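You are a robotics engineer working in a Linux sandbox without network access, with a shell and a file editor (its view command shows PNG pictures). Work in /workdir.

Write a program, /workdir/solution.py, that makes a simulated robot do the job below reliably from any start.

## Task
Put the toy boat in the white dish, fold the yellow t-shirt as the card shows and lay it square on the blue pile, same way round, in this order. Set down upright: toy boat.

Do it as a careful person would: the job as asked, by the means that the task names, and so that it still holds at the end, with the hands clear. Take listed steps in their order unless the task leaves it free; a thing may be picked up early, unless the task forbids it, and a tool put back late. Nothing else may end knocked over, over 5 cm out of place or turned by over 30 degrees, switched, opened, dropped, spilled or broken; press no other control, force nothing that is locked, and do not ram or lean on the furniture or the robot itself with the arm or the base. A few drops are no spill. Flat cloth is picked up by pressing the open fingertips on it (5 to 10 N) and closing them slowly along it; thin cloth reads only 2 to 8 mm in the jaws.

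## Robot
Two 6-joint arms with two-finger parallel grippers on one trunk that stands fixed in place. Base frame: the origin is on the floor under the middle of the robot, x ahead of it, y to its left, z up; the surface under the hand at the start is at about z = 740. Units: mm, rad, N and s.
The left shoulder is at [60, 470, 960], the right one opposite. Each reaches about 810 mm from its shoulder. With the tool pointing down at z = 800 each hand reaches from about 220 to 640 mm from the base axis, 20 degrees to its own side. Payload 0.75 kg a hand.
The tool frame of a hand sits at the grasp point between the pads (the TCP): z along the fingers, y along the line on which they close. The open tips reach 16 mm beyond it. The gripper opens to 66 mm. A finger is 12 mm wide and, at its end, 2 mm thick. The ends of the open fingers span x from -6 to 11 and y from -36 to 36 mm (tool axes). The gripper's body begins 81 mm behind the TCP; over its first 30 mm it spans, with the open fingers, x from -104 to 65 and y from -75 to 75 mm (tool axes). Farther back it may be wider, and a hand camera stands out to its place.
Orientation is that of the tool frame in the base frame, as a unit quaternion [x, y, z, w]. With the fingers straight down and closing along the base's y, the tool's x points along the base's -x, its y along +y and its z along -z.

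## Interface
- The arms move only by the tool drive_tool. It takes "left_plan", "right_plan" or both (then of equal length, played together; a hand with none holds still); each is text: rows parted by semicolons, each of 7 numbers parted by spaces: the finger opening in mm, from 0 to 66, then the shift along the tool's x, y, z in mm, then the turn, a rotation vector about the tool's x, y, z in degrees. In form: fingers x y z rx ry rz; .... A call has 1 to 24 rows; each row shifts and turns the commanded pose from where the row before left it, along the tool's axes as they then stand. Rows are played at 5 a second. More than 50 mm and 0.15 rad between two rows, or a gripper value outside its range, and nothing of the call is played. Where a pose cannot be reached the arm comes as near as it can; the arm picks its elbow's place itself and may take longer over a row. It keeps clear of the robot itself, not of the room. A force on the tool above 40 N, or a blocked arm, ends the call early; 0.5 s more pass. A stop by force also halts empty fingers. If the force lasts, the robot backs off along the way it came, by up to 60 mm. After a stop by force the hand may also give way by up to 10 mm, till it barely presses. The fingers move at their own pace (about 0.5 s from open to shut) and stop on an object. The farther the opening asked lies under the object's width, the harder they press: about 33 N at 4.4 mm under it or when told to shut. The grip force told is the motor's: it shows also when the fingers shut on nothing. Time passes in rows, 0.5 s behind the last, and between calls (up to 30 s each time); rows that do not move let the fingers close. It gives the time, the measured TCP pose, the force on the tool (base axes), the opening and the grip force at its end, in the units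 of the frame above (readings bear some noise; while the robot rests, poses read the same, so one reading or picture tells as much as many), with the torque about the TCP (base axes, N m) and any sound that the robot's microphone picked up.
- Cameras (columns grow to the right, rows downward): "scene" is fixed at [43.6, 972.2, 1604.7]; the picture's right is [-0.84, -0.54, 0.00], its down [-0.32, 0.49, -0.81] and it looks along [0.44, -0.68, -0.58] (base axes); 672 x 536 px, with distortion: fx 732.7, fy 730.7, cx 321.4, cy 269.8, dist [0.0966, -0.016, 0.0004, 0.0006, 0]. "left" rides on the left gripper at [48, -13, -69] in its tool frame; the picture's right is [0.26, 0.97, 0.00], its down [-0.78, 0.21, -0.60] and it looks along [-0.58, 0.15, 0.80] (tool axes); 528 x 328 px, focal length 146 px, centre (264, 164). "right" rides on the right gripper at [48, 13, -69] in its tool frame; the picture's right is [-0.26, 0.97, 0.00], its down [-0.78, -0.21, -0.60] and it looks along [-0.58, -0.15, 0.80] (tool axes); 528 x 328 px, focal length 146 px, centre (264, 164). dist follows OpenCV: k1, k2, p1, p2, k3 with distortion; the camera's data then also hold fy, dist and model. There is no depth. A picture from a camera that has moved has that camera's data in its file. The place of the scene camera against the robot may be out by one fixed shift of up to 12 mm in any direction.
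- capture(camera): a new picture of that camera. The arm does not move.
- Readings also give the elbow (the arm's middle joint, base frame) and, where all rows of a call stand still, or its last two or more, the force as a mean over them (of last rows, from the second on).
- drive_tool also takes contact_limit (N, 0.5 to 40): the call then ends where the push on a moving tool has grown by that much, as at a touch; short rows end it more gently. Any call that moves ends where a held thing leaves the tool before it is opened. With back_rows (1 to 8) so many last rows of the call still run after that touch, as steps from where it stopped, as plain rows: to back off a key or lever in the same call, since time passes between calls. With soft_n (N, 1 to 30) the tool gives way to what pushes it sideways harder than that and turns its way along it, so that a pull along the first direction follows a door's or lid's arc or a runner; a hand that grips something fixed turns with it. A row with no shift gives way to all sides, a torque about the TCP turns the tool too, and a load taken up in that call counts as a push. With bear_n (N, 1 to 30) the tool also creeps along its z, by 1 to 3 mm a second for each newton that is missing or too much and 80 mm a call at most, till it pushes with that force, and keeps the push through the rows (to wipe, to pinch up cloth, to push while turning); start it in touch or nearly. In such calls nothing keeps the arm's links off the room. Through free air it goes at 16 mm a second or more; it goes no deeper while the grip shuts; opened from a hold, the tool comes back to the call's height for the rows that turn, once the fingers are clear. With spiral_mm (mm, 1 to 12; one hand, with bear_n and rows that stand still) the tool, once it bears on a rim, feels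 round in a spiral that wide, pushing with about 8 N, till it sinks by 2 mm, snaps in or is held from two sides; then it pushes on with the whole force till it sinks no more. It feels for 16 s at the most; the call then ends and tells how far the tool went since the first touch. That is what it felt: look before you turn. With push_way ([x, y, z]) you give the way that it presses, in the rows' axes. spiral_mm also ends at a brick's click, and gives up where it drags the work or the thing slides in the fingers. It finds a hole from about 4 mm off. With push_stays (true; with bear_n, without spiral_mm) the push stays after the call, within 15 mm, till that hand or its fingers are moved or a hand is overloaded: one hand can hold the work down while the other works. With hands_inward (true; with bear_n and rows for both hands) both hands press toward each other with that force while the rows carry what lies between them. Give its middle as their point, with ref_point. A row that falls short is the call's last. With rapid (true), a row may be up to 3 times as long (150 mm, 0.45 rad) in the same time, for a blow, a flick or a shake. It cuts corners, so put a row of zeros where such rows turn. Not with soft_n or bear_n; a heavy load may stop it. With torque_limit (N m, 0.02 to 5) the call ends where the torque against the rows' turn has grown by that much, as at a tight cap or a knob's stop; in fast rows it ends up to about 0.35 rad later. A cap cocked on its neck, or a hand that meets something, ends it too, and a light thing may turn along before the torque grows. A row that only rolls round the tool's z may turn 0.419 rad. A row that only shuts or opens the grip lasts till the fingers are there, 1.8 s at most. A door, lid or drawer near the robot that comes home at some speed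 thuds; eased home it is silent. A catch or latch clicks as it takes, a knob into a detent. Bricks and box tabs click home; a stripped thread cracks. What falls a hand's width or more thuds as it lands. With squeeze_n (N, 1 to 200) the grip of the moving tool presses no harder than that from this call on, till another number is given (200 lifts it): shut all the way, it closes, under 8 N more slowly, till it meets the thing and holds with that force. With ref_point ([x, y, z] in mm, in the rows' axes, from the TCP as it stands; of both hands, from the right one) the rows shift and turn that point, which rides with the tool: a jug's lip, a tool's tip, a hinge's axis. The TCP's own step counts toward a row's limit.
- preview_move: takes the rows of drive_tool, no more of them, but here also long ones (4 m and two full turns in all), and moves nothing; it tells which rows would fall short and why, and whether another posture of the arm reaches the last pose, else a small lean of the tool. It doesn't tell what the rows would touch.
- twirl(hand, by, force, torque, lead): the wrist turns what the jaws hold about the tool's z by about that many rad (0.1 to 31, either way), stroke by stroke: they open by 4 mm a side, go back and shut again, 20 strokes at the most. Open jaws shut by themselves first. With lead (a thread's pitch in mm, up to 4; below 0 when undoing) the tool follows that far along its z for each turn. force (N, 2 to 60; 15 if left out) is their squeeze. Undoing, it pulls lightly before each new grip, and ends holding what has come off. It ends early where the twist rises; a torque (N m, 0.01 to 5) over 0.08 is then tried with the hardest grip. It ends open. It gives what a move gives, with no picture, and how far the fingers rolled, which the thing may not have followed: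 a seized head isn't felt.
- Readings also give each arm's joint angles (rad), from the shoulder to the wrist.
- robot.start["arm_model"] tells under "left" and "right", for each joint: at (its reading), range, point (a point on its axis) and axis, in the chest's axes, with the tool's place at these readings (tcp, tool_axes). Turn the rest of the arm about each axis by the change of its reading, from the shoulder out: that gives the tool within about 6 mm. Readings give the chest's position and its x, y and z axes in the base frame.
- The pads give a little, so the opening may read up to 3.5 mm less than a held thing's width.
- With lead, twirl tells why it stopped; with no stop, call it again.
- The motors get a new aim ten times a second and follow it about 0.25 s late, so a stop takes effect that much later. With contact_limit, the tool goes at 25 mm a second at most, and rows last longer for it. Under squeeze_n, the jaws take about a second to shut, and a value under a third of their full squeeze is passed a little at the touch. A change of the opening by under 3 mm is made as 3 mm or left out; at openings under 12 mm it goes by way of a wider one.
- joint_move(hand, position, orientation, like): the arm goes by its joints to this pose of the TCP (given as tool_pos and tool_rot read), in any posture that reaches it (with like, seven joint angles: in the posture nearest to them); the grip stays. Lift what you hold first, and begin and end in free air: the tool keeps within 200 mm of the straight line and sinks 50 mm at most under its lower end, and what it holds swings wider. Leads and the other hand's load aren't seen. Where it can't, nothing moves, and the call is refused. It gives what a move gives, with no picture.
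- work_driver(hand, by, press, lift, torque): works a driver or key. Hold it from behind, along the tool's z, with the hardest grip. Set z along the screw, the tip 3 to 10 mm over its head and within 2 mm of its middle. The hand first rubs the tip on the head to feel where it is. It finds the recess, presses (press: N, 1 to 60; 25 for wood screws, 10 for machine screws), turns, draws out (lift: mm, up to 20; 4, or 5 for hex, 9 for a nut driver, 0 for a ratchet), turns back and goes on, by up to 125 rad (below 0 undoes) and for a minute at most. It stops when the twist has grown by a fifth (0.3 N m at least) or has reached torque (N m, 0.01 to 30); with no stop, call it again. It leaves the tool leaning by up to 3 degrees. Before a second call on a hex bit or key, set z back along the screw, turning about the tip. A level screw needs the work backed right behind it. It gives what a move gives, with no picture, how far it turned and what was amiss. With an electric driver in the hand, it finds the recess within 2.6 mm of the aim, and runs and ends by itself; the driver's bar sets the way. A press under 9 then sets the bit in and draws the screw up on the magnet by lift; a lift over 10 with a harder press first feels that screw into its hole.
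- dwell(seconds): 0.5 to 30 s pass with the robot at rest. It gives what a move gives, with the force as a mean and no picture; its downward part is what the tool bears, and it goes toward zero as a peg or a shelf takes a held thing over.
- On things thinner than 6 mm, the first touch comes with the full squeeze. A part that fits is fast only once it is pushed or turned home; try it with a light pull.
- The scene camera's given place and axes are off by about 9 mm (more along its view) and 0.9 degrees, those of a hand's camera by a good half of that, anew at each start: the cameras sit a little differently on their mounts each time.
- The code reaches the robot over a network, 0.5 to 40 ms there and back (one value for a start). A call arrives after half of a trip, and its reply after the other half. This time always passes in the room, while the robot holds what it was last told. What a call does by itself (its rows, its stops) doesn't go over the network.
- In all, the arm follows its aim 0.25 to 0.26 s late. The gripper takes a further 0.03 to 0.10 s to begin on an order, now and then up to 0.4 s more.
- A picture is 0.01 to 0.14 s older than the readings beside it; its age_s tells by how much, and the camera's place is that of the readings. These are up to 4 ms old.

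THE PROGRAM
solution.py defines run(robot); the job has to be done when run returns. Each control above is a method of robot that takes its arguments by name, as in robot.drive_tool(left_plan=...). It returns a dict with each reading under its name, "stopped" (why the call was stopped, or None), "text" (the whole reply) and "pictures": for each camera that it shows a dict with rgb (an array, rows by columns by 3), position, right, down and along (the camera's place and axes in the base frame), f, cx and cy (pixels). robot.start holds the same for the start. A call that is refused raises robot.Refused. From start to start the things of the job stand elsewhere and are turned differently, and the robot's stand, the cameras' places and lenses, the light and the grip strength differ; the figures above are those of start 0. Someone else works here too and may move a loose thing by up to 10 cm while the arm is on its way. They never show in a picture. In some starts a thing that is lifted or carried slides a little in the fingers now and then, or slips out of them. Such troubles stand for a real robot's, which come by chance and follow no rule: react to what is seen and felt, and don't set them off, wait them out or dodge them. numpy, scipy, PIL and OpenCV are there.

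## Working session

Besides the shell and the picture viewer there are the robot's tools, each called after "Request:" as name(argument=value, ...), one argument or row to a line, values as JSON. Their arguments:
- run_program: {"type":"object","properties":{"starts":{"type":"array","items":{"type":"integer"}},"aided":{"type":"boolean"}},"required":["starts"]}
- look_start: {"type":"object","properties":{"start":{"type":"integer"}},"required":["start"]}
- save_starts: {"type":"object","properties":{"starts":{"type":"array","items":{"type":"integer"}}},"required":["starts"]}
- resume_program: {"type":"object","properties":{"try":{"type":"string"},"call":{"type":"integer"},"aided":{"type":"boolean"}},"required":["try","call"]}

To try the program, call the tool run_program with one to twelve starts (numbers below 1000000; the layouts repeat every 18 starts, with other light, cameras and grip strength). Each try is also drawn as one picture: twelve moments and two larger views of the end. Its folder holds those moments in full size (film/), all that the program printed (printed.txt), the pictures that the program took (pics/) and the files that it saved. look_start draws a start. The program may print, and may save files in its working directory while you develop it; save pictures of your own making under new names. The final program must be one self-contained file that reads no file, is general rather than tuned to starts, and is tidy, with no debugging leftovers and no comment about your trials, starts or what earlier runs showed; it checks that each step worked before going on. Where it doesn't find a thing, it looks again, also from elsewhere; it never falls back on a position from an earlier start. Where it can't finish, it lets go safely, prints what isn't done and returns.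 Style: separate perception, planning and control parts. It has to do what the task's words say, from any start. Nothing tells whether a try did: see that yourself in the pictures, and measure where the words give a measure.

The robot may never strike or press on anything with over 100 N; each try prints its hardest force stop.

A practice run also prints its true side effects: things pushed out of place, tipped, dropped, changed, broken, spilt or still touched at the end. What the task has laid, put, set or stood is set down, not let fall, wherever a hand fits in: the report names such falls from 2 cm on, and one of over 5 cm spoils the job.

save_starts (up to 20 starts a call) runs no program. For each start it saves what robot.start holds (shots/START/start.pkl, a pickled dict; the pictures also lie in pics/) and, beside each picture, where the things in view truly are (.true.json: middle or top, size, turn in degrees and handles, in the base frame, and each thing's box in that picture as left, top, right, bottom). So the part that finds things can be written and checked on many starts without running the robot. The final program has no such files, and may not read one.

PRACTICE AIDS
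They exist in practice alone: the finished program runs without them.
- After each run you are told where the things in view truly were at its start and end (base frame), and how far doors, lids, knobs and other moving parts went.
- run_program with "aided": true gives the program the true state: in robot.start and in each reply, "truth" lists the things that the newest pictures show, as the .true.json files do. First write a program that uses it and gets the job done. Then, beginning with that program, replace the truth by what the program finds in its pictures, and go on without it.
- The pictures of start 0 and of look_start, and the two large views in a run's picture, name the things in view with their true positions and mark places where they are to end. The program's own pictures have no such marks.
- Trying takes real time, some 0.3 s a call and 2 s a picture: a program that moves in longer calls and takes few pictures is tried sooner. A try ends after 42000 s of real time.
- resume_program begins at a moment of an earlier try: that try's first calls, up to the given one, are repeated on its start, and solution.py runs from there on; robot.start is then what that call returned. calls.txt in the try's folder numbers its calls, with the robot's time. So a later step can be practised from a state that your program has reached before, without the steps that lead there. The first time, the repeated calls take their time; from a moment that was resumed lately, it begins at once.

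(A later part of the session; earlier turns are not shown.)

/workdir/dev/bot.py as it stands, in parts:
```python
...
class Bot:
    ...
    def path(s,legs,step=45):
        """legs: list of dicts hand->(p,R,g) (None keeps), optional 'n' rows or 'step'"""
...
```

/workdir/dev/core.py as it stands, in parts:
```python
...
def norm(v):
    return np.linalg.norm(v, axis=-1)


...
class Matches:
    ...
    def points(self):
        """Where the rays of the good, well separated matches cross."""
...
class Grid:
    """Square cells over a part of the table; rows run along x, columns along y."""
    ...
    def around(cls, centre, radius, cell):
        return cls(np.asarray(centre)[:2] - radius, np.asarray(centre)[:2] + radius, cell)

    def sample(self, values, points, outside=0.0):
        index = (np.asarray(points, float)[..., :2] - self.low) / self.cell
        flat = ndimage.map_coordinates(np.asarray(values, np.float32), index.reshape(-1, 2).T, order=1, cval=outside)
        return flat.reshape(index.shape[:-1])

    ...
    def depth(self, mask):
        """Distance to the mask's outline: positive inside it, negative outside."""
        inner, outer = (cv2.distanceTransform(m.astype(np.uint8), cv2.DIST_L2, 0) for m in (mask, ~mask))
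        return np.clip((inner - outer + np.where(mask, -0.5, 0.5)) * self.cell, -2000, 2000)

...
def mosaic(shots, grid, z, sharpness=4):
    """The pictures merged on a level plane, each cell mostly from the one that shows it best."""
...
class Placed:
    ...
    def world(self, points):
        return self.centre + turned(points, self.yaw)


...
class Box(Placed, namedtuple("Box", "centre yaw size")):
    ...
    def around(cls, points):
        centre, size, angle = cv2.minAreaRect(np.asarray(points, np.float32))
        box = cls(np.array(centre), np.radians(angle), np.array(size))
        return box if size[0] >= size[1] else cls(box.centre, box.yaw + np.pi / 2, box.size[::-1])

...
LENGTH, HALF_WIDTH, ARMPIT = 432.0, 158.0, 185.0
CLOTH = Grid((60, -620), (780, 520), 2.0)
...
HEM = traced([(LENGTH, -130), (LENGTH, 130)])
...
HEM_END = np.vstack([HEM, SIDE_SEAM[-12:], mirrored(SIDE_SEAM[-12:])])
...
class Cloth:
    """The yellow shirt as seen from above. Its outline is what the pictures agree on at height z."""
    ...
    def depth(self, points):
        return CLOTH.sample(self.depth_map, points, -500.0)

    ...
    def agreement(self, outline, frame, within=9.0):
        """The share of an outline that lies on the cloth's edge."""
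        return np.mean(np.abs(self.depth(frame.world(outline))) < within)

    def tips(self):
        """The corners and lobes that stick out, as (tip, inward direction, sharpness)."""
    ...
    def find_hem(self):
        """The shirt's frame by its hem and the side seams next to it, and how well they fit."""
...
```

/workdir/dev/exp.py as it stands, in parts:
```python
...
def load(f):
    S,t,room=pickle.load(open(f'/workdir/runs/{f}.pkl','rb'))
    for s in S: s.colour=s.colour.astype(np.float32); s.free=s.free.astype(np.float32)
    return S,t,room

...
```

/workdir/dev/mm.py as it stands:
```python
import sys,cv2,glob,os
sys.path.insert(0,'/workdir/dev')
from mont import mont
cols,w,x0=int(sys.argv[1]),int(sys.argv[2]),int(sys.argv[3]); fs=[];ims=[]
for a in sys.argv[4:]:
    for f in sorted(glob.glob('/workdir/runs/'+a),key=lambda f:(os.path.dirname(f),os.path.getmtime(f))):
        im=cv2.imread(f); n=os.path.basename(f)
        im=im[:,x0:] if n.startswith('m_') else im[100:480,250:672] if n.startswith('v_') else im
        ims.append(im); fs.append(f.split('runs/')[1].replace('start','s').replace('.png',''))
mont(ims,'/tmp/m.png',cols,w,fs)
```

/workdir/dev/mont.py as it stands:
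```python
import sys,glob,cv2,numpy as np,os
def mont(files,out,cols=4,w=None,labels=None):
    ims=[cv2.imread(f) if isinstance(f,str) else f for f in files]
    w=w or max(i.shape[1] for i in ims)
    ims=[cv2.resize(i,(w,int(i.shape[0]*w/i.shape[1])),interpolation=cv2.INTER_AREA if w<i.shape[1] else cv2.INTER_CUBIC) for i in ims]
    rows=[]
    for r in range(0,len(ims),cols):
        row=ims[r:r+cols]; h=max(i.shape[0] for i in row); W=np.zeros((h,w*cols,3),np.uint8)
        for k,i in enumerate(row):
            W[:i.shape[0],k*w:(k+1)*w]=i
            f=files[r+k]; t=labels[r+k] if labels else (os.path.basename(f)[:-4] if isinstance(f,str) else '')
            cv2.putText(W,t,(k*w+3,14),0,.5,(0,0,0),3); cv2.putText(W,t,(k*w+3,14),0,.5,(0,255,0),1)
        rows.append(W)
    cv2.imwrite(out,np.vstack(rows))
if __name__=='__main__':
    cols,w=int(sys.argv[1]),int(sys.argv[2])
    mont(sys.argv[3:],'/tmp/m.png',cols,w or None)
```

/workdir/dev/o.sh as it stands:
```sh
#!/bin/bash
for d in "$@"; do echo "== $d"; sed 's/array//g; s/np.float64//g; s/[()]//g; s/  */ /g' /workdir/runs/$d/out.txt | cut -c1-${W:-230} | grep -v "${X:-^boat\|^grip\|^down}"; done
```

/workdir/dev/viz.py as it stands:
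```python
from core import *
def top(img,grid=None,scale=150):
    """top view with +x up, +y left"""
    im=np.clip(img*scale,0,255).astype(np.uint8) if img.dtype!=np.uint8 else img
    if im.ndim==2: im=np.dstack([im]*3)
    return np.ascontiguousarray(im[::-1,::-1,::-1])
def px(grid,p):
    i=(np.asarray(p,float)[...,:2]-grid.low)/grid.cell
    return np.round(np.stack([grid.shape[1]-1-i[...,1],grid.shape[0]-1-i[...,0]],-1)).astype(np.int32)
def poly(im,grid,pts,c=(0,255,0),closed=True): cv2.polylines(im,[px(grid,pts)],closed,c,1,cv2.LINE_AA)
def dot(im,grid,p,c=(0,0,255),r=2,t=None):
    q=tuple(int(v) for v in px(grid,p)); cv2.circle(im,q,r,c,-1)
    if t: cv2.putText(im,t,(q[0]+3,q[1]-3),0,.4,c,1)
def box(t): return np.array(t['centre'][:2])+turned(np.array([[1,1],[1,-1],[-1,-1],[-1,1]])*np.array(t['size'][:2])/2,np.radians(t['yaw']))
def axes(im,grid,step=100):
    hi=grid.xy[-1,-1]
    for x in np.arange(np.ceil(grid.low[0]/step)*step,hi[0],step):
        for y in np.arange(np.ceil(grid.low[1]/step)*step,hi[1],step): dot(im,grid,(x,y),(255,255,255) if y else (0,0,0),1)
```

View /tmp/m.png

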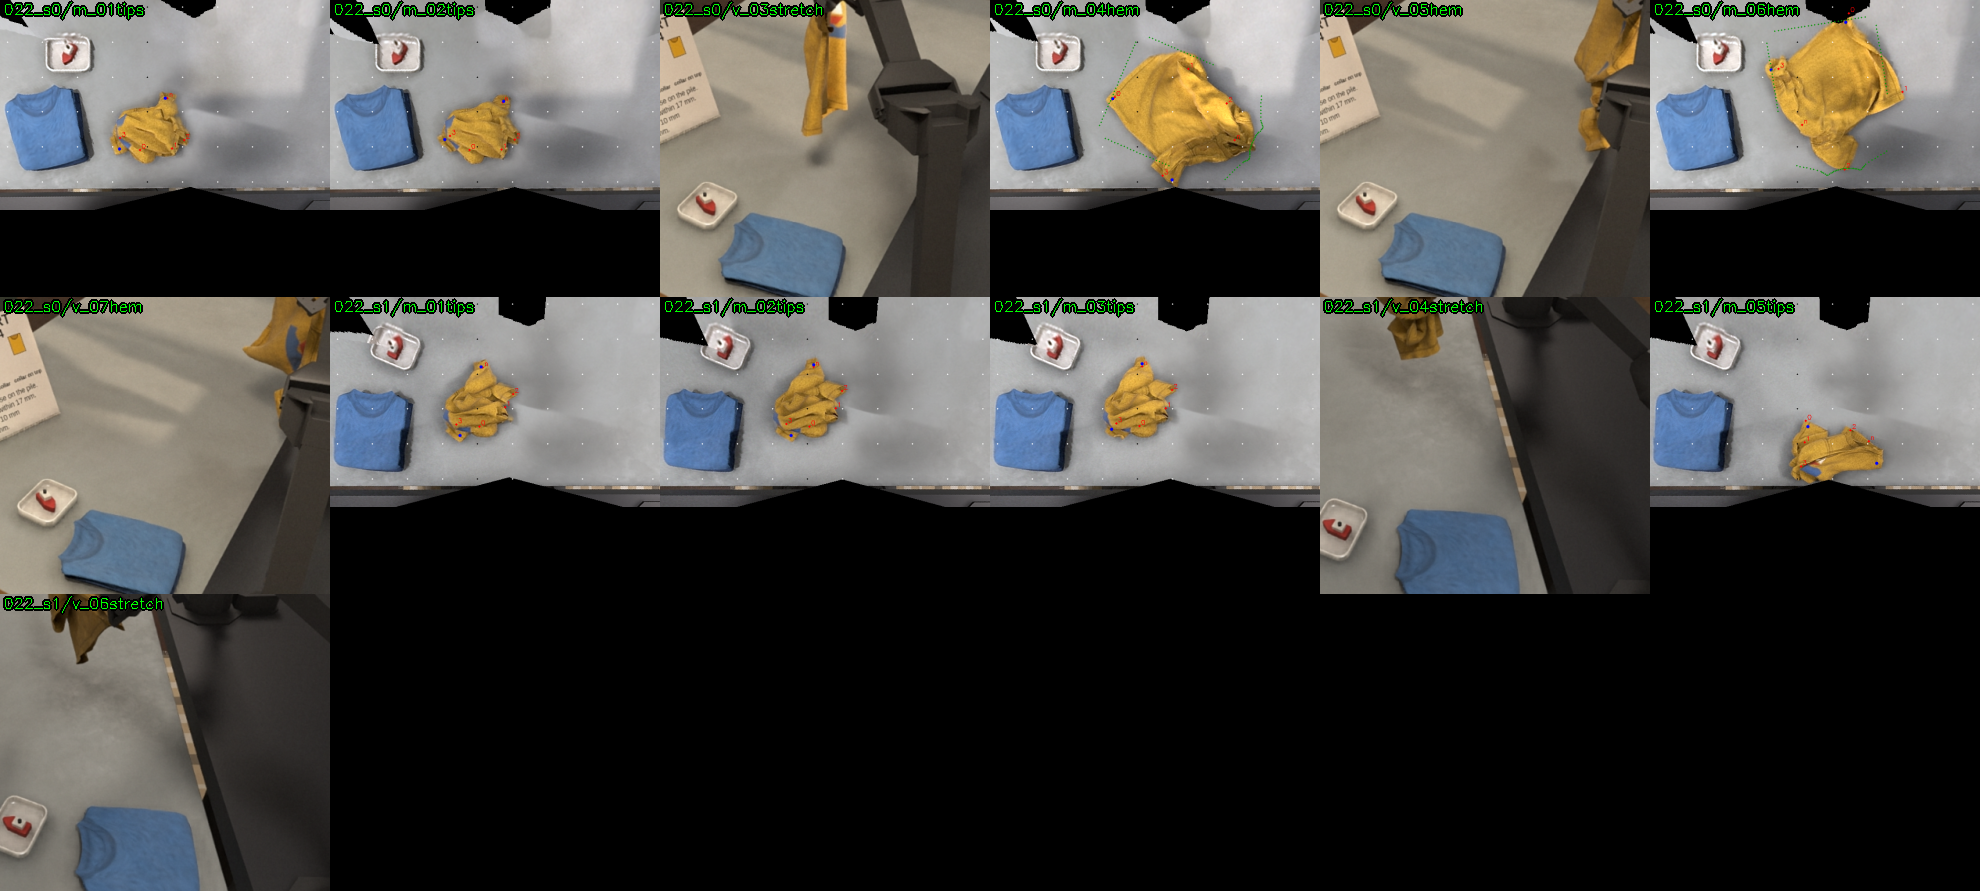

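```bash
cd /workdir; X='^boat\|^grip\|^down\|best_frame\|stretch [0-9]\|^ File\|^ try\|~~\|raise\|Traceb' W=200 dev/o.sh 022_start{4,7,11,14}; grep -h "stretch [0-9]" runs/022_start{0,1,2}/out.txt | cut -c1-90
```

```text
== 022_start4
[32 t=22.3 r=63] surveyed
[46 t=45.5 r=101] boat done {'name': 'toy boat', 'centre': [649.0, -85.0, 762.0], 'size': [60.0, 28.0, 35.0], 'yaw': 16.0, 'tilt': 0, 'foot_top_z': [745.0, 780.0]}
hem fit 0.0 None print 568.0
[52 t=49.3 r=110] 01tips [[265.0, -41.0, 742.0], [211.0, -115.0, 742.0], [207.0, -156.0, 741.0], [329.0, -19.0, 741.0]] [329.0, -196.0, 742.0] 813.0
 shut 2.2 'left', 3.2, 24.1, [302.1, -3.5, 740. ], [ 2.4, -3. , 2.2] 'right', 2.5, 26.1, [ 318.2, -204. , 740. ], [0.5, 1. , 6.7]
[66 t=65.6 r=420] stretch [[349.0, -46.0, 922.0], [386.0, -242.0, 868.0], [410.0, -235.0, 1018.0], [427.0, -15.0, 1127.0]] [411.0, -257.0, 1148.0] [ 393.9 -0.4 1182.5] [ 407.7 -296.9 1197.4] [3.2, 2.5
hem fit 0.9297542735042734 Framecentre=[279.8, 148.5], yaw=-1.433521558772321 print 0.0
whole Framecentre=[243.6, 132.6], yaw=-1.32426611787801 0.3879310344827586 Framecentre=[ 200., -322.], yaw=0.5934119456780721
[78 t=80.0 r=657] 03hem [[358.0, -39.0, 742.0], [482.0, -233.0, 742.0], [342.0, -255.0, 757.0], [267.0, -8.0, 752.0]] [223.0, -243.0, 757.0] 787.0
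Starting afresh: the cloth is out of reach
hem fit 0.9297542735042734 Framecentre=[274.5, 148.3], yaw=-1.4220351969142928 print 4.0
whole Framecentre=[157.5, 67.3], yaw=-0.9658244840389029 0.20689655172413793 Framecentre=[ 200., -322.], yaw=0.5934119456780721
[84 t=83.8 r=697] 04hem [[358.0, -39.0, 742.0], [482.0, -233.0, 742.0], [342.0, -255.0, 757.0], [267.0, -8.0, 752.0]] [223.0, -243.0, 757.0] 787.0
Starting afresh: the cloth is out of reach
hem fit 0.9111591880341879 Framecentre=[278.7, 148. ], yaw=-1.4312062026027632 print 8.0
whole Framecentre=[156.2, 62.7], yaw=-0.9522039310094566 0.2413793103448276 Framecentre=[ 200., -322.], yaw=0.5934119456780721
[90 t=87.7 r=739] 05hem [[358.0, -39.0, 742.0], [482.0, -233.0, 742.0], [342.0, -255.0, 757.0], [267.0, -8.0, 752.0]] [223.0, -243.0, 757.0] 787.0
Starting afresh: the cloth is out of reach
core.Trouble: the shirt would not lie flat
[90 t=87.7 r=739] end
== 022_start7
[32 t=23.6 r=64] surveyed
[60 t=68.1 r=173] boat done {'name': 'toy boat', 'centre': [663.0, 263.0, 762.0], 'size': [60.0, 28.0, 35.0], 'yaw': 161.0, 'tilt': 0, 'foot_top_z': [745.0, 780.0]}
hem fit 0.0 None print 408.0
[66 t=72.3 r=182] 01tips [[286.0, 119.0, 742.0], [284.0, 27.0, 742.0], [305.0, -9.0, 741.0], [325.0, 173.0, 741.0]] [431.0, 39.0, 742.0] 813.0
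 shut 2.3 'left', 2.3, 33.1, [298. , 181.4, 740. ], [-1.5, -1.2, 3.2] 'right', 2.8, 33.1, [432.6, 49.8, 740. ], [ 1.5, 9.8, 10.1]
HANDS MEET [20, 11, 2, 0, 0, 0, 0, 0, 0, 0, 1, 7, 13, 21, 30, 39, 48, 58, 69, 80]
Starting afresh: a move would make the hands meet
hem fit 0.0 None print 172.0
[83 t=91.0 r=414] 02tips [[285.0, 118.0, 742.0], [288.0, 26.0, 742.0], [329.0, -15.0, 741.0], [325.0, 172.0, 741.0]] [430.0, 33.0, 741.0] 808.0
 shut 1.9 'left', 2.5, 32.8, [314.1, 192.1, 740. ], [ 1.7, -1.9, 1.9] 'right', 2.1, 33.5, [437.6, 26.1, 740. ], [0.7, 8.4, 7.1]
HANDS MEET [29, 28, 27, 26, 34, 42, 48, 41, 28, 18, 10, 5, 4, 17, 31, 45, 62, 80, 100, 121]
Starting afresh: a move would make the hands meet
hem fit 0.0 None print 84.0
[100 t=111.1 r=632] 03tips [[285.0, 118.0, 742.0], [289.0, 26.0, 742.0], [331.0, -15.0, 741.0], [324.0, 174.0, 741.0]] [433.0, 41.0, 742.0] 806.0
 shut 2.5 'left', 3.9, 26.5, [318.4, 194.4, 740. ], [ 0.3, -2.6, 2.1] 'right', 3.0, 28.8, [335.9, -9.4, 740. ], [2.1, 6.5, 3.7]
[122 t=135.0 r=892] stretch [[440.0, 142.0, 922.0], [414.0, -141.0, 921.0], [442.0, -275.0, 1186.0], [450.0, 222.0, 1180.0]] [458.0, -26.0, 1123.0] [ 445.8 229.7 1188.6] [ 447. -270.6 1187.5] [3.9, 3.
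hem fit 1.0 Framecentre=[ 37.5, -90.2], yaw=0.20357669447640034 print 4.0
whole Framecentre=[ 184.1, -105.9], yaw=0.3938976389529825 0.46551724137931033 Framecentre=[ 230., -250.], yaw=0.4886921905584123
[134 t=149.1 r=975] 05hem [[422.0, 149.0, 743.0], [475.0, -153.0, 742.0], [250.0, -292.0, 741.0], [212.0, 145.0, 755.0]] [295.0, -72.0, 746.0] 774.0
 shut 2.4 'left', 1.8, 32.5, [413.9, 135.9, 740. ], [ 0.5, -2.9, 1.7] 'right', 3.2, 29.2, [ 467.7, -142.9, 740. ], [-1.6, 2.7, 2.2]
[142 t=163.1 r=1103] hem [[154.0, -127.0, 1180.0], [281.0, -382.0, 1187.0], [304.0, -410.0, 867.0], [160.0, -85.0, 850.0]] [233.0, -304.0, 798.0] [ 156.5 -126.7 1181.8] [ 289.1 -377.5 1189.7] [1.4, 3.
core.Trouble: the shirt would not lie flat
[144 t=170.7 r=1178] end
== 022_start11
[32 t=21.7 r=48] surveyed
UNREACHABLE {'right': [ 483.8, -161.8, 764. ], [ 0., -0., -1.]}
 self.carryplan
 held = arms.move*legs, Leg{hand: movedstand, UP * 12}, step=20
 rows = self._interpolatelegs, "rapid" in options
 starts, ends, grips = dictposes, self._in_reachleg.poses, {**grips, **leg.grips}
core.OutOfReach: a move would leave the arms' reach
[49 t=45.9 r=86] boat done {'name': 'toy boat', 'centre': [476.0, -222.0, 758.0], 'size': [60.0, 28.0, 35.0], 'yaw': 140.0, 'tilt': 0, 'foot_top_z': [740.0, 775.0]}
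hem fit 0.0 None print 640.0
[55 t=50.1 r=95] 01tips [[348.0, 20.0, 742.0], [407.0, -50.0, 742.0], [445.0, -64.0, 741.0], [342.0, 87.0, 741.0]] [513.0, 45.0, 742.0] 813.0
 shut 6.9 'left', 2.3, 21.9, [315.9, 68.4, 740. ], [-0.2, 0.8, 2.7] 'right', 6.5, 2.2, [510.4, 38.3, 740. ], [3.3, 8.3, 8.2]
HANDS MEET [31, 22, 14, 6, 7, 10, 15, 15, 17, 23, 32, 43, 58, 74, 91, 110, 129, 144]
Starting afresh: a move would make the hands meet
HANDS MEET [0, 0, 32, 46, 103, 138, 177, 177]
hem fit 0.0 None print 468.0
[73 t=75.6 r=470] 02tips [[347.0, 20.0, 742.0], [406.0, -50.0, 742.0], [457.0, -58.0, 741.0], [343.0, 86.0, 741.0]] [511.0, 55.0, 742.0] 808.0
HANDS MEET [173, 107, 79, 22, 2, 8, 18, 36, 36]
 shut 7.0 'left', 2.7, 18.9, [319.8, 62.7, 740. ], [ 1.7, -2.5, 3. ] 'right', 6.5, 3.5, [516. , 44.9, 740. ], [2.7, 5.1, 7.9]
HANDS MEET [29, 22, 16, 10, 11, 4, 3, 3, 9, 18, 29, 43, 58, 75, 94, 113, 133, 143]
Starting afresh: a move would make the hands meet
HANDS MEET [0, 0, 28, 43, 101, 136, 177, 177]
hem fit 0.0 None print 476.0
[92 t=103.3 r=798] 03tips [[349.0, 16.0, 742.0], [414.0, -51.0, 742.0], [468.0, -53.0, 741.0], [344.0, 79.0, 741.0]] [516.0, 57.0, 743.0] 806.0
HANDS MEET [156, 75, 36, 12, 0, 0, 0, 16, 36, 36]
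 shut 7.1 'left', 0.0, 10.9, [524.1, 50.7, 740. ], [-0.8, -4.8, 7.2] 'right', 7.2, 2.9, [323.7, 53.3, 740. ], [3.9, 2.8, 6.4]
 shut 1.9 'left', 0.0, 12.4, [514.1, 49.8, 740. ], [ 1.2, -6.5, 8.1]
 shut 6.5 'left', 8.0, 4.2, [502.1, 48.8, 740. ], [ 1.5, -5.5, 11. ]
HANDS MEET [19, 10, 1, 0, 0, 0, 0, 0, 0, 0, 0, 0, 0, 0, 0, 0, 0, 19, 39, 59, 75, 80, 87, 83, 80]
Starting afresh: a move would make the hands meet
HANDS MEET [9, 0, 29, 42, 96, 134, 177, 177]
hem fit 0.0 None print 16.0
[129 t=158.8 r=1527] 04tips [[348.0, 18.0, 742.0], [406.0, -48.0, 742.0], [479.0, -61.0, 741.0], [349.0, 87.0, 741.0]] [529.0, 22.0, 743.0] 802.0
 shut 6.9 'left', 2.3, 12.2, [321.6, 65.5, 740. ], [0. , 1.4, 5.9] 'right', 2.3, 21.7, [540. , 19.1, 740. ], [1.3, 6.7, 7.7]
HANDS MEET [22, 16, 10, 5, 7, 11, 16, 22, 30, 41, 56, 75, 91, 109, 128, 148, 167]
Starting afresh: a move would make the hands meet
core.Trouble: the shirt would not lie flat
[136 t=175.4 r=1778] end
== 022_start14
[32 t=23.0 r=59] surveyed
[61 t=68.1 r=224] boat done {'name': 'toy boat', 'centre': [614.0, 89.0, 762.0], 'size': [60.0, 28.0, 35.0], 'yaw': 145.0, 'tilt': 0, 'foot_top_z': [745.0, 780.0]}
hem fit 0.0 None print 688.0
[67 t=72.0 r=233] 01tips [[317.0, -84.0, 742.0], [335.0, -175.0, 742.0], [362.0, -205.0, 741.0], [344.0, -23.0, 741.0]] [474.0, -142.0, 742.0] 813.0
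 shut 6.6 'left', 2.3, 33.0, [312.2, -31.3, 740. ], [ 3.2, -1.6, 1.3] 'right', 0.0, 13.5, [ 469.1, -162.3, 740. ], [0.2, 5.8, 2.2]
 shut 2.6 'right', 2.1, 31.7, [ 462.3, -155. , 740. ], [-0.6, 2.5, 2.7]
[90 t=106.0 r=875] stretch [[393.0, -91.0, 916.0], [520.0, -253.0, 845.0], [534.0, -281.0, 1006.0], [452.0, -33.0, 1138.0]] [563.0, -254.0, 1133.0] [ 408.6 -45.3 1177.5] [ 564.9 -297.6 1194.1] [2.1, 2
hem fit 0.8367788461538461 Framecentre=[ 691.4, -373.6], yaw=-3.64274306756117 print 88.0
whole Framecentre=[ 667.7, -403.6], yaw=-3.780250085374163 0.41379310344827586 Framecentre=[ 236., -298.], yaw=0.5934119456780721
[102 t=119.9 r=948] 03hem [[401.0, -99.0, 742.0], [546.0, -183.0, 742.0], [486.0, -309.0, 741.0], [286.0, -219.0, 759.0]] [426.0, -396.0, 759.0] 792.0
 shut 7.2 'right', 4.2, 29.2, [ 274.3, -266.9, 740. ], [ 0.2, -0.6, 3.2] 'left', 6.7, 3.9, [403.7, -65.9, 740. ], [-0.7, -6.2, 5. ]
HANDS MEET [17, 0, 0, 40, 107, 141, 177, 177]
HANDS MEET [176, 88, 29, 3, 14, 22, 29, 35, 35]
 shut 2.3 'left', 3.6, 31.3, [530.2, -11. , 740. ], [ 0.6, -6.9, 4.9] 'right', 2.7, 31.0, [269.4, -10.5, 740. ], [3.9, 4.3, 1.8]
[132 t=170.1 r=1414] hem [[323.0, -430.0, 1155.0], [346.0, -414.0, 944.0], [225.0, -296.0, 763.0], [148.0, -187.0, 1178.0]] [145.0, -206.0, 940.0] [ 149.1 -185.4 1183.9] [ 312.7 -421. 1190.1] [3.2, 2.
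hem fit 0.7066132478632478 Framecentre=[ 246.9, -354.1], yaw=0.7207372481370256 print 40.0
[144 t=183.9 r=1511] 05tips [[668.0, -201.0, 742.0], [490.0, -338.0, 746.0], [236.0, -286.0, 749.0], [491.0, 58.0, 747.0]] [297.0, -50.0, 743.0] 773.0
[148 t=190.0 r=1552] STOPPED stopped in row 2 left hand: the force on the tool passed its limit at 84 N the readings are from after the stop; the commanded pose is now the measured one
TEXT 0.0, 1.0]] / stops so far: 1, the hardest at 84 N / stopped in row 2 left hand: the force on the tool passed its limit at 84 N the readings are from after the stop; the commanded pose is now the 
 shut 11.4 'left', 6.7, 5.5, [482. , 46.5, 740. ], [ 8.8, -5.8, 3.5] 'right', 2.1, 27.5, [ 654.1, -194.4, 740. ], [10.3, 4.4, 5.2]
[157 t=210.2 r=1872] stretch [[568.0, -292.0, 1141.0], [609.0, -283.0, 993.0], [439.0, -196.0, 821.0], [390.0, -6.0, 1179.0]] [380.0, -70.0, 980.0] [ 388.3 -10.1 1178.5] [ 584.1 -328.6 1192.6] [4.2, 2
hem fit 0.6746274038461539 Framecentre=[192.2, -48.6], yaw=-0.774396857974337 print 1168.0
[169 t=224.2 r=2016] 07tips [[437.0, -373.0, 744.0], [529.0, -313.0, 761.0], [551.0, -116.0, 741.0], [240.0, -134.0, 755.0]] [354.0, -66.0, 742.0] 784.0
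 shut 2.3 'left', 2.5, 30.9, [402.3, -49.4, 740. ], [ 1.9, -7.3, 4.6] 'right', 2.5, 30.6, [ 564.1, -265.9, 740. ], [1.5, 0.6, 0.1]
[185 t=243.3 r=2178] stretch [[561.0, -324.0, 999.0], [584.0, -361.0, 1147.0], [490.0, -82.0, 1049.0], [374.0, -119.0, 945.0]] [404.0, 2.0, 1117.0] [ 375.6 5. 1184.7] [ 597.4 -356.8 1192.8] [2.3, 2.5]
core.Trouble: the shirt would not lie flat
[187 t=250.6 r=2240] end
   stretch 226 211 lag 4 [ 1.5 -1.3 -2.1] [3.1 2.9 0. ]
   stretch 250 233 lag 6 [ 2.1 -3.9 -2. ] [-2.3 -0.6 -5.7]
   stretch 274 256 lag 7 [ 10.5 -12.9   7.7] [6.1 5.  2.4]
   stretch 298 280 lag 7 [  9.6 -14.4   9.5] [ 0.2  2.4 -4.2]
   stretch 322 298 lag 13 [ 7.1 -9.4  1.6] [6.1 6.9 2.5]
   stretch 346 311 lag 24 [ 3.9 -7.1 -2. ] [12.1 12.   8.8]
   stretch 370 322 lag 37 [  4.  -10.3  -1.9] [-7.3  5.4 -8.7]
   stretch 231 209 lag 9 [  5.5 -10.7   0.9] [-2.8  2.5 -6.4]
   stretch 255 222 lag 19 [ 11.4 -17.9   8.4] [-3.   3.6 -7.2]
   stretch 279 234 lag 32 [  4.9 -10.1  -2.8] [-8.4  3.9 -8.3]
   stretch 247 240 lag 2 [ 5.5 -8.   2.5] [-10.2  -5.3 -10.1]
   stretch 271 260 lag 6 [  9.  -12.6   7. ] [11.8  8.1  9.2]
   stretch 295 287 lag 3 [ 5.  -7.6  0.9] [-0.8  0.8 -4.1]
   stretch 319 310 lag 4 [ 1.5 -3.5 -2.9] [-1.6 -0.2 -5.3]
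   stretch 343 334 lag 4 [  9.9 -11.5   8.9] [12.6  7.2 10.3]
   stretch 367 358 lag 4 [ 5.6 -6.   3.3] [-4.  -1.5 -7.8]
   stretch 391 381 lag 5 [-0.1 -1.  -4.5] [12.3  7.2  9.9]
   stretch 415 405 lag 5 [  8.4 -10.5   7.6] [-7.3 -2.5 -8.7]
   stretch 439 428 lag 6 [-0.4 -0.8 -5.7] [8.9 5.7 7.2]
   stretch 463 449 lag 9 [ 10.2 -10.7   8.1] [-11.9  -1.2 -11. ]
   stretch 487 468 lag 14 [ 0.1 -3.2 -5.9] [-6.8  1.3 -7.5]
   stretch 511 483 lag 23 [ 10.  -14.3   8. ] [6.9 8.2 7.9]
   stretch 535 497 lag 33 [ 1.4 -6.8 -5.6] [ 5.6 10.3  5.5]
   stretch 221 202 lag 4 [ 0.1 -0.3 -5.7] [-0.2  0.2 -4.7]
   stretch 245 228 lag 2 [  9.6 -15.1   8.4] [-2.5 -0.8 -7.5]
   stretch 269 252 lag 3 [ 4.8 -7.1  0.6] [ 1.9  1.1 -3.3]
   stretch 293 274 lag 5 [  7.4 -13.    5.7] [6.5 5.9 2.9]
   stretch 317 289 lag 13 [  6.3 -10.3   2.2] [9.4 8.1 5.1]
   stretch 341 302 lag 24 [  5.6 -11.7  -1.4] [ 6.2 10.5  4.5]
   stretch 365 312 lag 38 [  6.5 -13.   -0.1] [-4.1  9.7 -3.1]
   stretch 258 243 lag 4 [ 5.  -8.1  1.5] [15.3  8.5 10.8]
   stretch 282 267 lag 4 [-0.8 -1.  -5.9] [13.2  6.8 10.8]
   stretch 306 291 lag 5 [ 4.6 -9.7  2.9] [13.4  7.  10.7]
   stretch 330 313 lag 6 [ 4.4 -6.7  0.7] [-2.8  0.4 -6.2]
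   stretch 354 331 lag 12 [ 1.4 -3.7 -4.8] [4.5 4.1 1.3]
   stretch 378 347 lag 20 [ 1.  -3.6 -5.8] [6.5 7.  5. ]
   stretch 402 362 lag 29 [  6.5 -11.7   1.6] [-3.1  5.4 -4.5]
   stretch 426 375 lag 40 [  5.9 -13.    1.1] [-14.1   4.9 -11.2]
```

```bash
cd /workdir; python3 dev/mm.py 5 400 0 '022_start2/m_*.png' '022_start3/m_03*.png' '022_start4/m_0[13]*.png' '022_start7/m_*.png' '022_start14/m_*.png'
```

```text
(no output)
```

View /tmp/m.png

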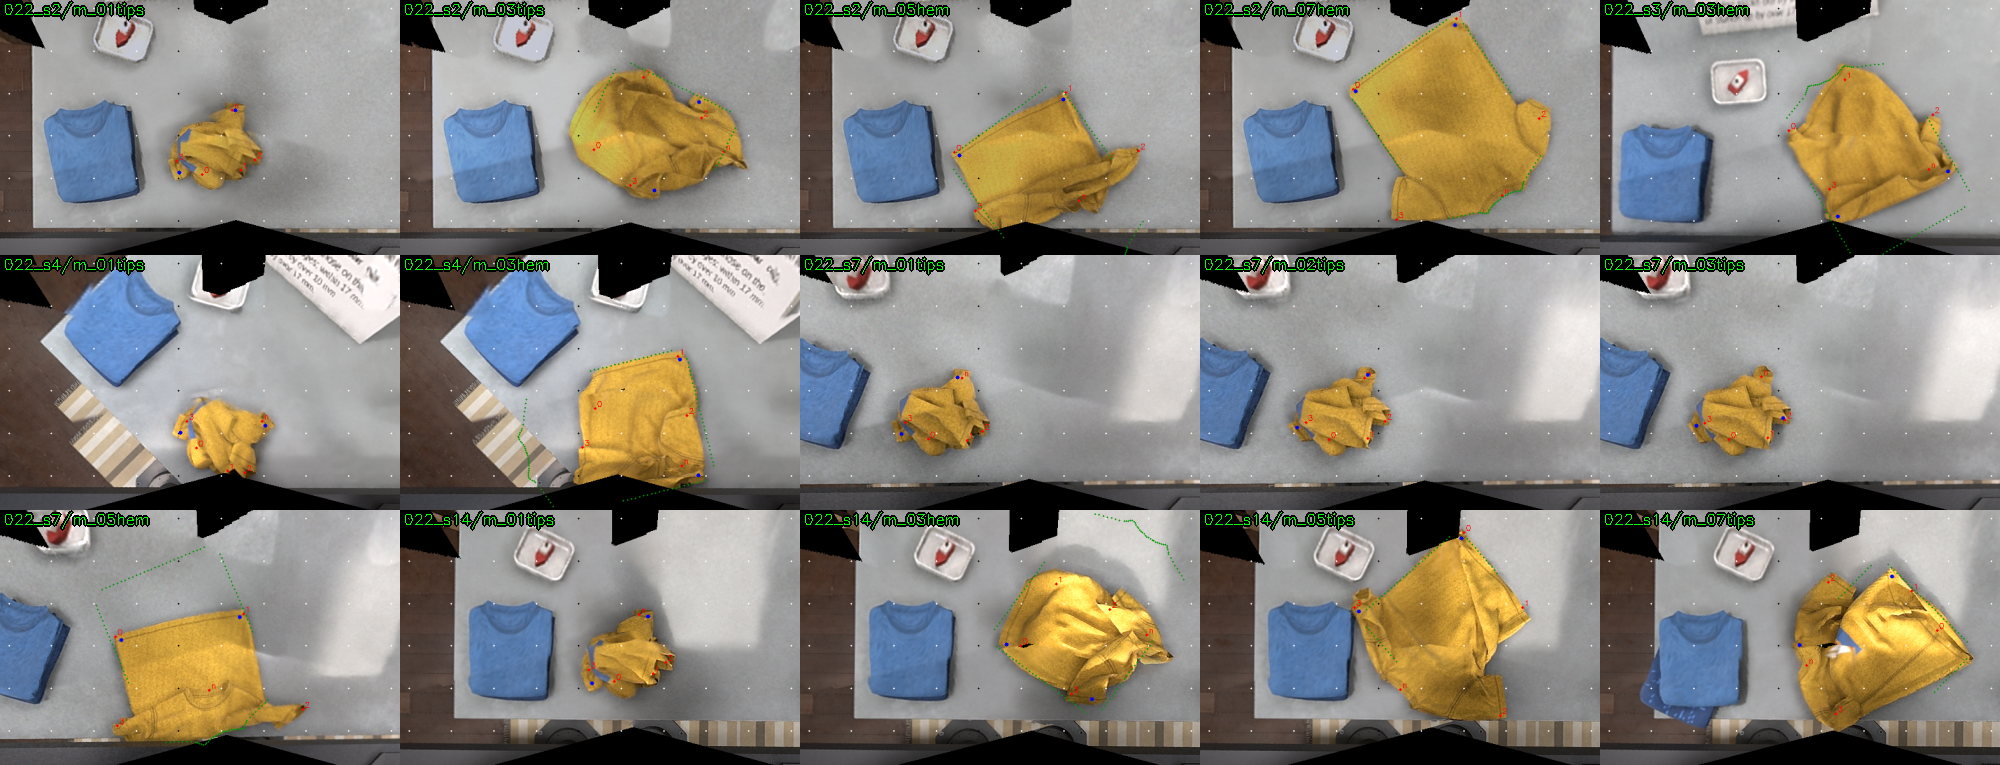

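```bash
cd /workdir/dev; cat > t9.py <<'E'
import sys; sys.path.insert(0,'/workdir/dev')
from exp import *
from mont import mont
ims=[];names=[]
for f in sys.argv[2:]:
    S,t,room=load(f); cl=Cloth(S,room,745); c=cl.points.mean(0)
    G=Grid.around(c,150,0.6); m,q=mosaic(S,G,748); im=top(m,scale=170)
    for i,p in enumerate(t['own_corners']): dot(im,G,p,t=str(i))
    dot(im,G,t['neck'],t='n')
    for p in CLOTH.xy[cl.mask&(cl.depth_map<2.5)]: dot(im,G,p,(0,150,0),1)
    for p,a,s in cl.tips(): dot(im,G,p,(255,0,0),3,t='%.2f'%s)
    ims.append(im); names.append(f)
mont(ims,'/tmp/m.png',int(sys.argv[1]),490,names)
E
python3 t9.py 4 022_start{0,1,2,3,4,7,11,14}/s_01tips; python3 - <<'E'
import json
for l in open('/workdir/runs/022_start14/calls.log'):
    d=json.loads(l)
    if 146<=d['n']<=149: print(d['n'],d['name'],str(d['kw'].get('left_plan'))[:300],d['r']['left_tool_pos'],d['r']['left_tool_rot'],d['r']['left_wrist_force'],d['r']['left_elbow'])
E
```

```text
146 drive_tool 32.0 2.94 0.26 12.65 -0.006 -0.005 -0.013;32.0 2.94 0.27 12.66 -0.006 -0.006 -0.012 [492.3, 48.4, 792.3] [-0.084, 0.987, -0.013, 0.133] [-2.1, 4.0, 19.9] [249.1, 261.1, 1079.0]
147 drive_tool 32.0 14.16 4.71 17.05 -1.536 1.770 -0.016 [494.6, 46.8, 790.8] [-0.084, 0.987, -0.017, 0.136] [-1.8, 5.1, 26.2] [249.0, 260.9, 1078.3]
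148 drive_tool 32.0 1.69 0.19 7.80 -0.008 -0.007 -0.016;32.0 1.69 0.19 7.80 -0.008 -0.007 -0.016 [486.8, 51.0, 761.4] [-0.087, 0.989, -0.006, 0.119] [-3.5, 2.8, 2.6] [252.1, 257.0, 1065.1]
149 drive_tool 32.0 -0.00 -0.00 0.00 -0.000 0.000 0.000;32.0 -0.00 -0.00 0.00 -0.000 0.000 0.000;32.0 -0.00 -0.00 0.00 -0.000 0.000 0.000;32.0 -0.00 -0.00 0.00 -0.000 0.000 0.000 [489.9, 47.4, 761.4] [-0.088, 0.989, -0.01, 0.122] [-10.4, 10.4, 8.6] [252.8, 256.0, 1061.0]
```

View /tmp/m.png

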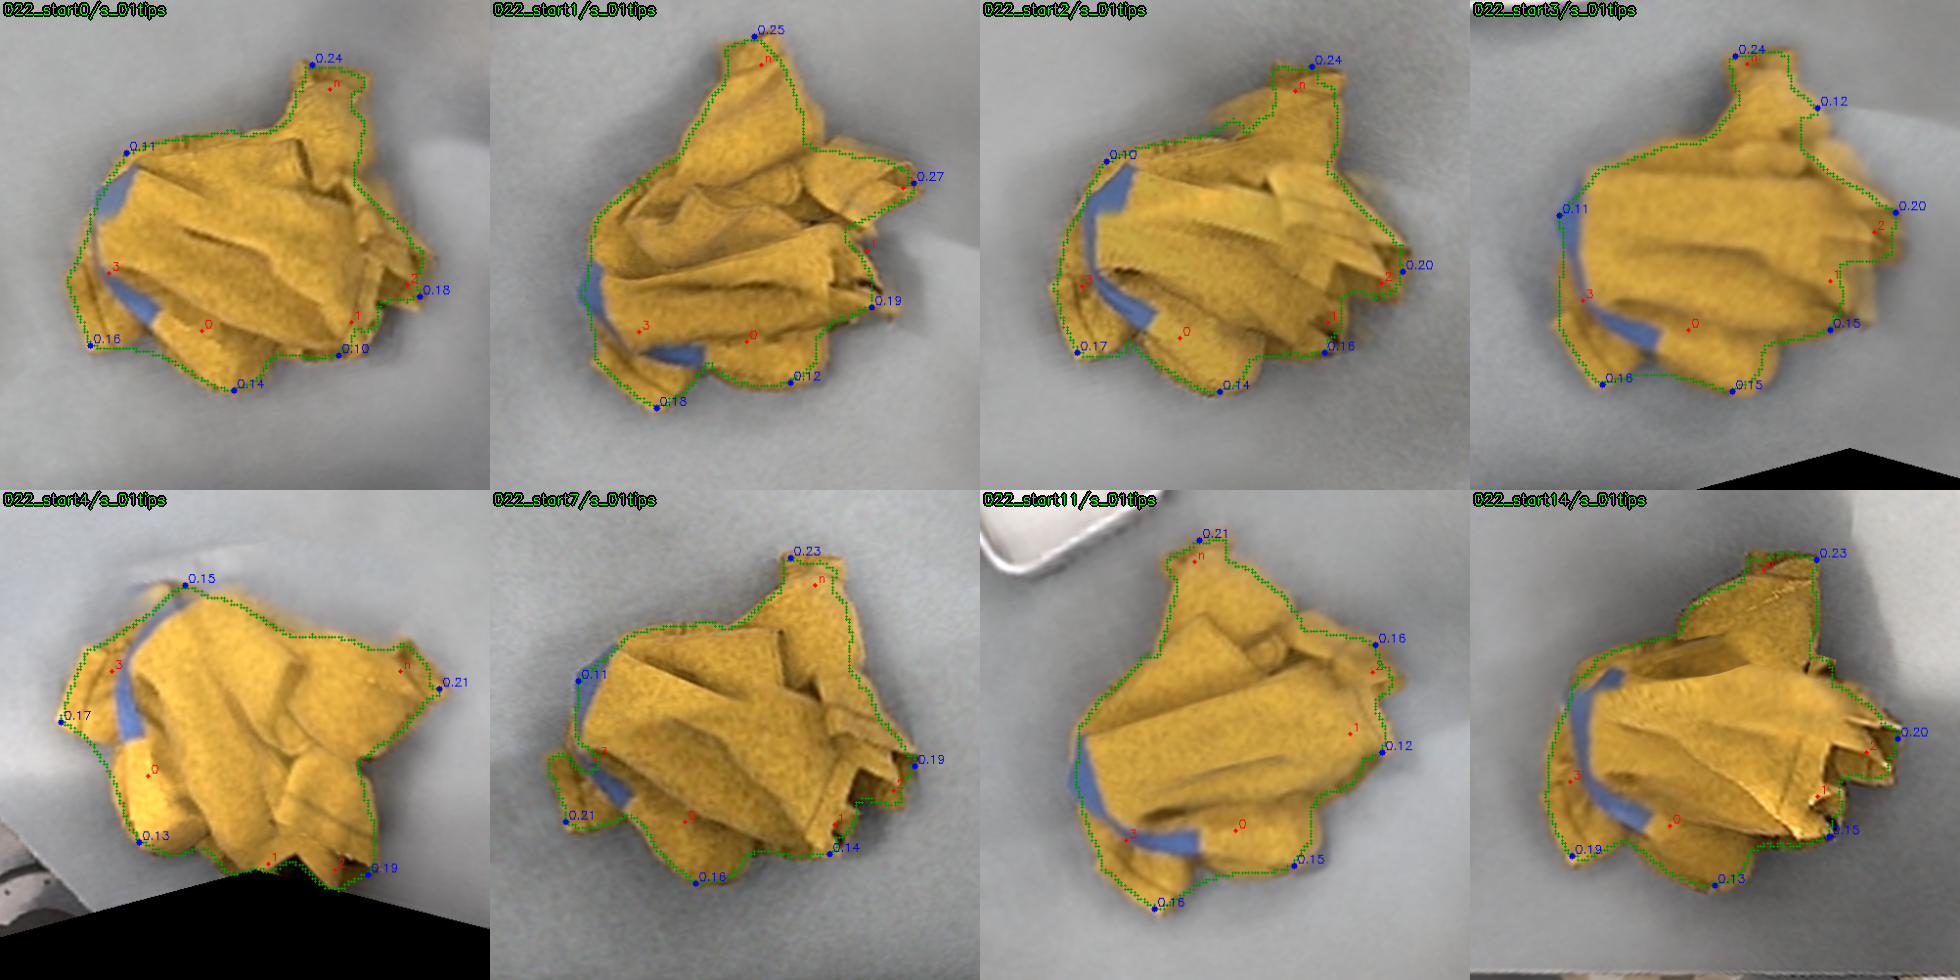

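```bash
cd /workdir/dev; cat > t10.py <<'E'
import sys,glob; sys.path.insert(0,'/workdir/dev')
from exp import *
for f in sorted(glob.glob('/workdir/runs/022_*/s_*.pkl')+glob.glob('/workdir/runs/020_*/s_*.pkl')+glob.glob('/workdir/runs/01[02]_*/s_*.pkl')):
    n=f.split('runs/')[1][:-4]
    if n.endswith('01tips'): continue
    try:
        S,t,room=load(n); cl=Cloth(S,room,745); fr,fit=cl.find_hem()
    except Exception as e: print(n,e); continue
    if fr is None or fit<0.6: continue
    c=np.array(t['own_corners'])[:2,:2]; e=fr.world([(LENGTH,HALF_WIDTH),(LENGTH,-HALF_WIDTH)])
    err=min(norm(c-e).max(),norm(c-e[::-1]).max())
    print(n,'fit %.2f err %3d'%(fit,err),*['%.2f'%cl.agreement(HEM_END,fr,w) for w in(9,6,4)],'hem %.2f'%cl.agreement(HEM,fr,4),'corner',cl.depth(e))
E
python3 t10.py
```

```text
010_start6/s_lay fit 1.00 err  26 1.00 1.00 0.98 hem 1.00 corner [-11.3 -15.2]
012_start6/s_lay fit 1.00 err  21 1.00 1.00 0.98 hem 1.00 corner [ -5.7 -15.4]
012_start6/s_r1 fit 0.72 err  35 0.75 0.75 0.73 hem 0.93 corner [ -5.4 -26. ]
020_start0/s_07flat fit 0.63 err 420 0.60 0.52 0.48 hem 0.68 corner [ -9.6 -37.6]
020_start11/s_07flat fit 0.78 err  85 0.77 0.77 0.77 hem 1.00 corner [ -2.5 -22.1]
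020_start14/s_07flat fit 0.72 err 111 0.77 0.77 0.77 hem 1.00 corner [-13.1  -4.1]
020_start16/s_07flat fit 0.65 err 131 0.73 0.71 0.67 hem 0.82 corner [-12.7  -7.2]
020_start2/s_07flat fit 0.61 err 286 0.54 0.42 0.37 hem 0.50 corner [-9.7 -0.9]
020_start4/s_07flat fit 0.71 err 327 0.67 0.63 0.54 hem 0.89 corner [-3.7 -1.6]
020_start6/s_07flat fit 0.63 err 308 0.62 0.58 0.54 hem 0.57 corner [-3.8 18.5]
022_start0/s_04hem fit 0.91 err 292 0.83 0.69 0.52 hem 0.57 corner [ -5.1 -13.5]
022_start0/s_06hem fit 0.83 err 325 0.81 0.75 0.73 hem 0.71 corner [-34.4 -18.9]
022_start14/s_03hem fit 0.84 err 263 0.79 0.69 0.62 hem 0.61 corner [-33.7 -26.4]
022_start14/s_05tips fit 0.71 err 321 0.69 0.67 0.56 hem 0.61 corner [ 1.6 -8.3]
022_start14/s_07tips fit 0.67 err 111 0.69 0.58 0.35 hem 0.46 corner [-39.2 -17.5]
022_start2/s_05hem fit 1.00 err  18 0.83 0.77 0.71 hem 0.89 corner [-15.2  -7. ]
022_start2/s_07hem fit 1.00 err  17 1.00 1.00 1.00 hem 1.00 corner [ -8.2 -12.3]
022_start3/s_03hem fit 0.97 err 351 0.88 0.79 0.65 hem 0.89 corner [-14.2 -16.4]
022_start3/s_04hem fit 0.95 err 351 0.87 0.79 0.67 hem 0.93 corner [-14.4 -15.1]
022_start3/s_05hem fit 0.93 err 352 0.88 0.79 0.69 hem 0.96 corner [-15.5 -14. ]
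022_start4/s_03hem fit 0.93 err 307 0.94 0.90 0.63 hem 0.71 corner [-14.7 -10.9]
022_start4/s_04hem fit 0.93 err 307 0.92 0.85 0.69 hem 0.71 corner [-12.4 -11.9]
022_start4/s_05hem fit 0.91 err 307 0.92 0.88 0.69 hem 0.79 corner [-14.  -11.4]
022_start7/s_05hem fit 1.00 err  18 1.00 1.00 1.00 hem 1.00 corner [ -6.7 -12.7]
```

```bash
cd /workdir/dev; cat > t11.py <<'E'
import sys,glob; sys.path.insert(0,'/workdir/dev')
from exp import *
from mont import mont
ims=[];names='010_start6/s_lay 012_start6/s_lay 022_start2/s_05hem 022_start2/s_07hem 022_start7/s_05hem 020_start11/s_07flat 020_start14/s_07flat 022_start0/s_04hem 022_start0/s_06hem 022_start14/s_03hem 022_start3/s_03hem 022_start4/s_03hem'.split()
for n in names:
    S,t,room=load(n); cl=Cloth(S,room,745); fr,fit=cl.find_hem()
    m,q=mosaic(S,CLOTH,745); L=np.log(np.maximum(m[...,:2].mean(2),0.02))
    G=Grid((LENGTH-170,-190),(LENGTH+20,190),1.0); P=CLOTH.sample(L,fr.world(G.xy))
    band=cv2.GaussianBlur(L,None,1.0)-cv2.GaussianBlur(L,None,4)
    pan=Grid((LENGTH-130,-130),(LENGTH-34,130),2).xy; b=CLOTH.sample(band,fr.world(pan))
    prof=CLOTH.sample(L,fr.world(Grid((LENGTH-40,-110),(LENGTH-4,110),2).xy)); prof=np.median(prof-np.median(prof,0),1)
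    print(n,'%.2f'%fit,'rough %.3f %.3f'%(np.abs(b).mean(),np.percentile(np.abs(b),97)),np.round(prof*100).astype(int))
    ims.append(cv2.cvtColor(np.clip((P-np.median(P))*200+128,0,255).astype(np.uint8)[::-1,::-1],cv2.COLOR_GRAY2BGR))
mont(ims,'/tmp/m.png',4,400,names)
E
python3 t11.py
```

```text
010_start6/s_lay 1.00 rough 0.013 0.037 [ 1  0  0  0  0  0  0  0 -1 -1  0  0  0  1  2 -1 -2 -1  0]
012_start6/s_lay 1.00 rough 0.012 0.033 [  0   0   0   1   0   0   1   1   0   0   1   0   0   0   1   0  -5 -12 -13]
022_start2/s_05hem 1.00 rough 0.011 0.042 [  3   2   2   1   1   1   1   0   0   0   0   0  -1  -2  -7 -10  -3   0  -1]
022_start2/s_07hem 1.00 rough 0.010 0.030 [-1  0  0  0  0  1  1  1  1  1  0  1  0  0 -1 -7 -9 -2  1]
022_start7/s_05hem 1.00 rough 0.014 0.039 [  0   1   1   1   2   2   1   1   0   0   0   0  -1 -10 -14  -6   0   0   0]
020_start11/s_07flat 0.78 rough 0.020 0.115 [ 3  2  3  3  2  2  1  1  0  0 -1 -2 -3 -5 -6 -6 -3 -1  0]
020_start14/s_07flat 0.72 rough 0.028 0.126 [  1   2   2   2   2   1   1   0   0   0   1   1   0 -12 -16  -4   0  -4  -5]
022_start0/s_04hem 0.91 rough 0.028 0.095 [ 2  2  2  1  1  1  1  0  1  0 -1 -1 -3 -4 -5 -3 -2 -4 -5]
022_start0/s_06hem 0.83 rough 0.027 0.110 [ 3  3  2  0  0  0  0  0  0 -1 -3 -4 -3 -2 -1  1  2  1  0]
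022_start14/s_03hem 0.84 rough 0.074 0.281 [ 5  4  4  3  3  2  2  3  1  0 -2 -5 -7 -7 -6 -5 -4 -3 -6]
022_start3/s_03hem 0.97 rough 0.035 0.128 [-1 -2 -3 -3 -3 -2 -2 -1 -1  0  1  3  4  4  4  3  1  0 -3]
022_start4/s_03hem 0.93 rough 0.033 0.114 [ 0  0  0 -1  0 -1  0  0  0  0  0  0  0  0  0  0  0  0 -2]
```

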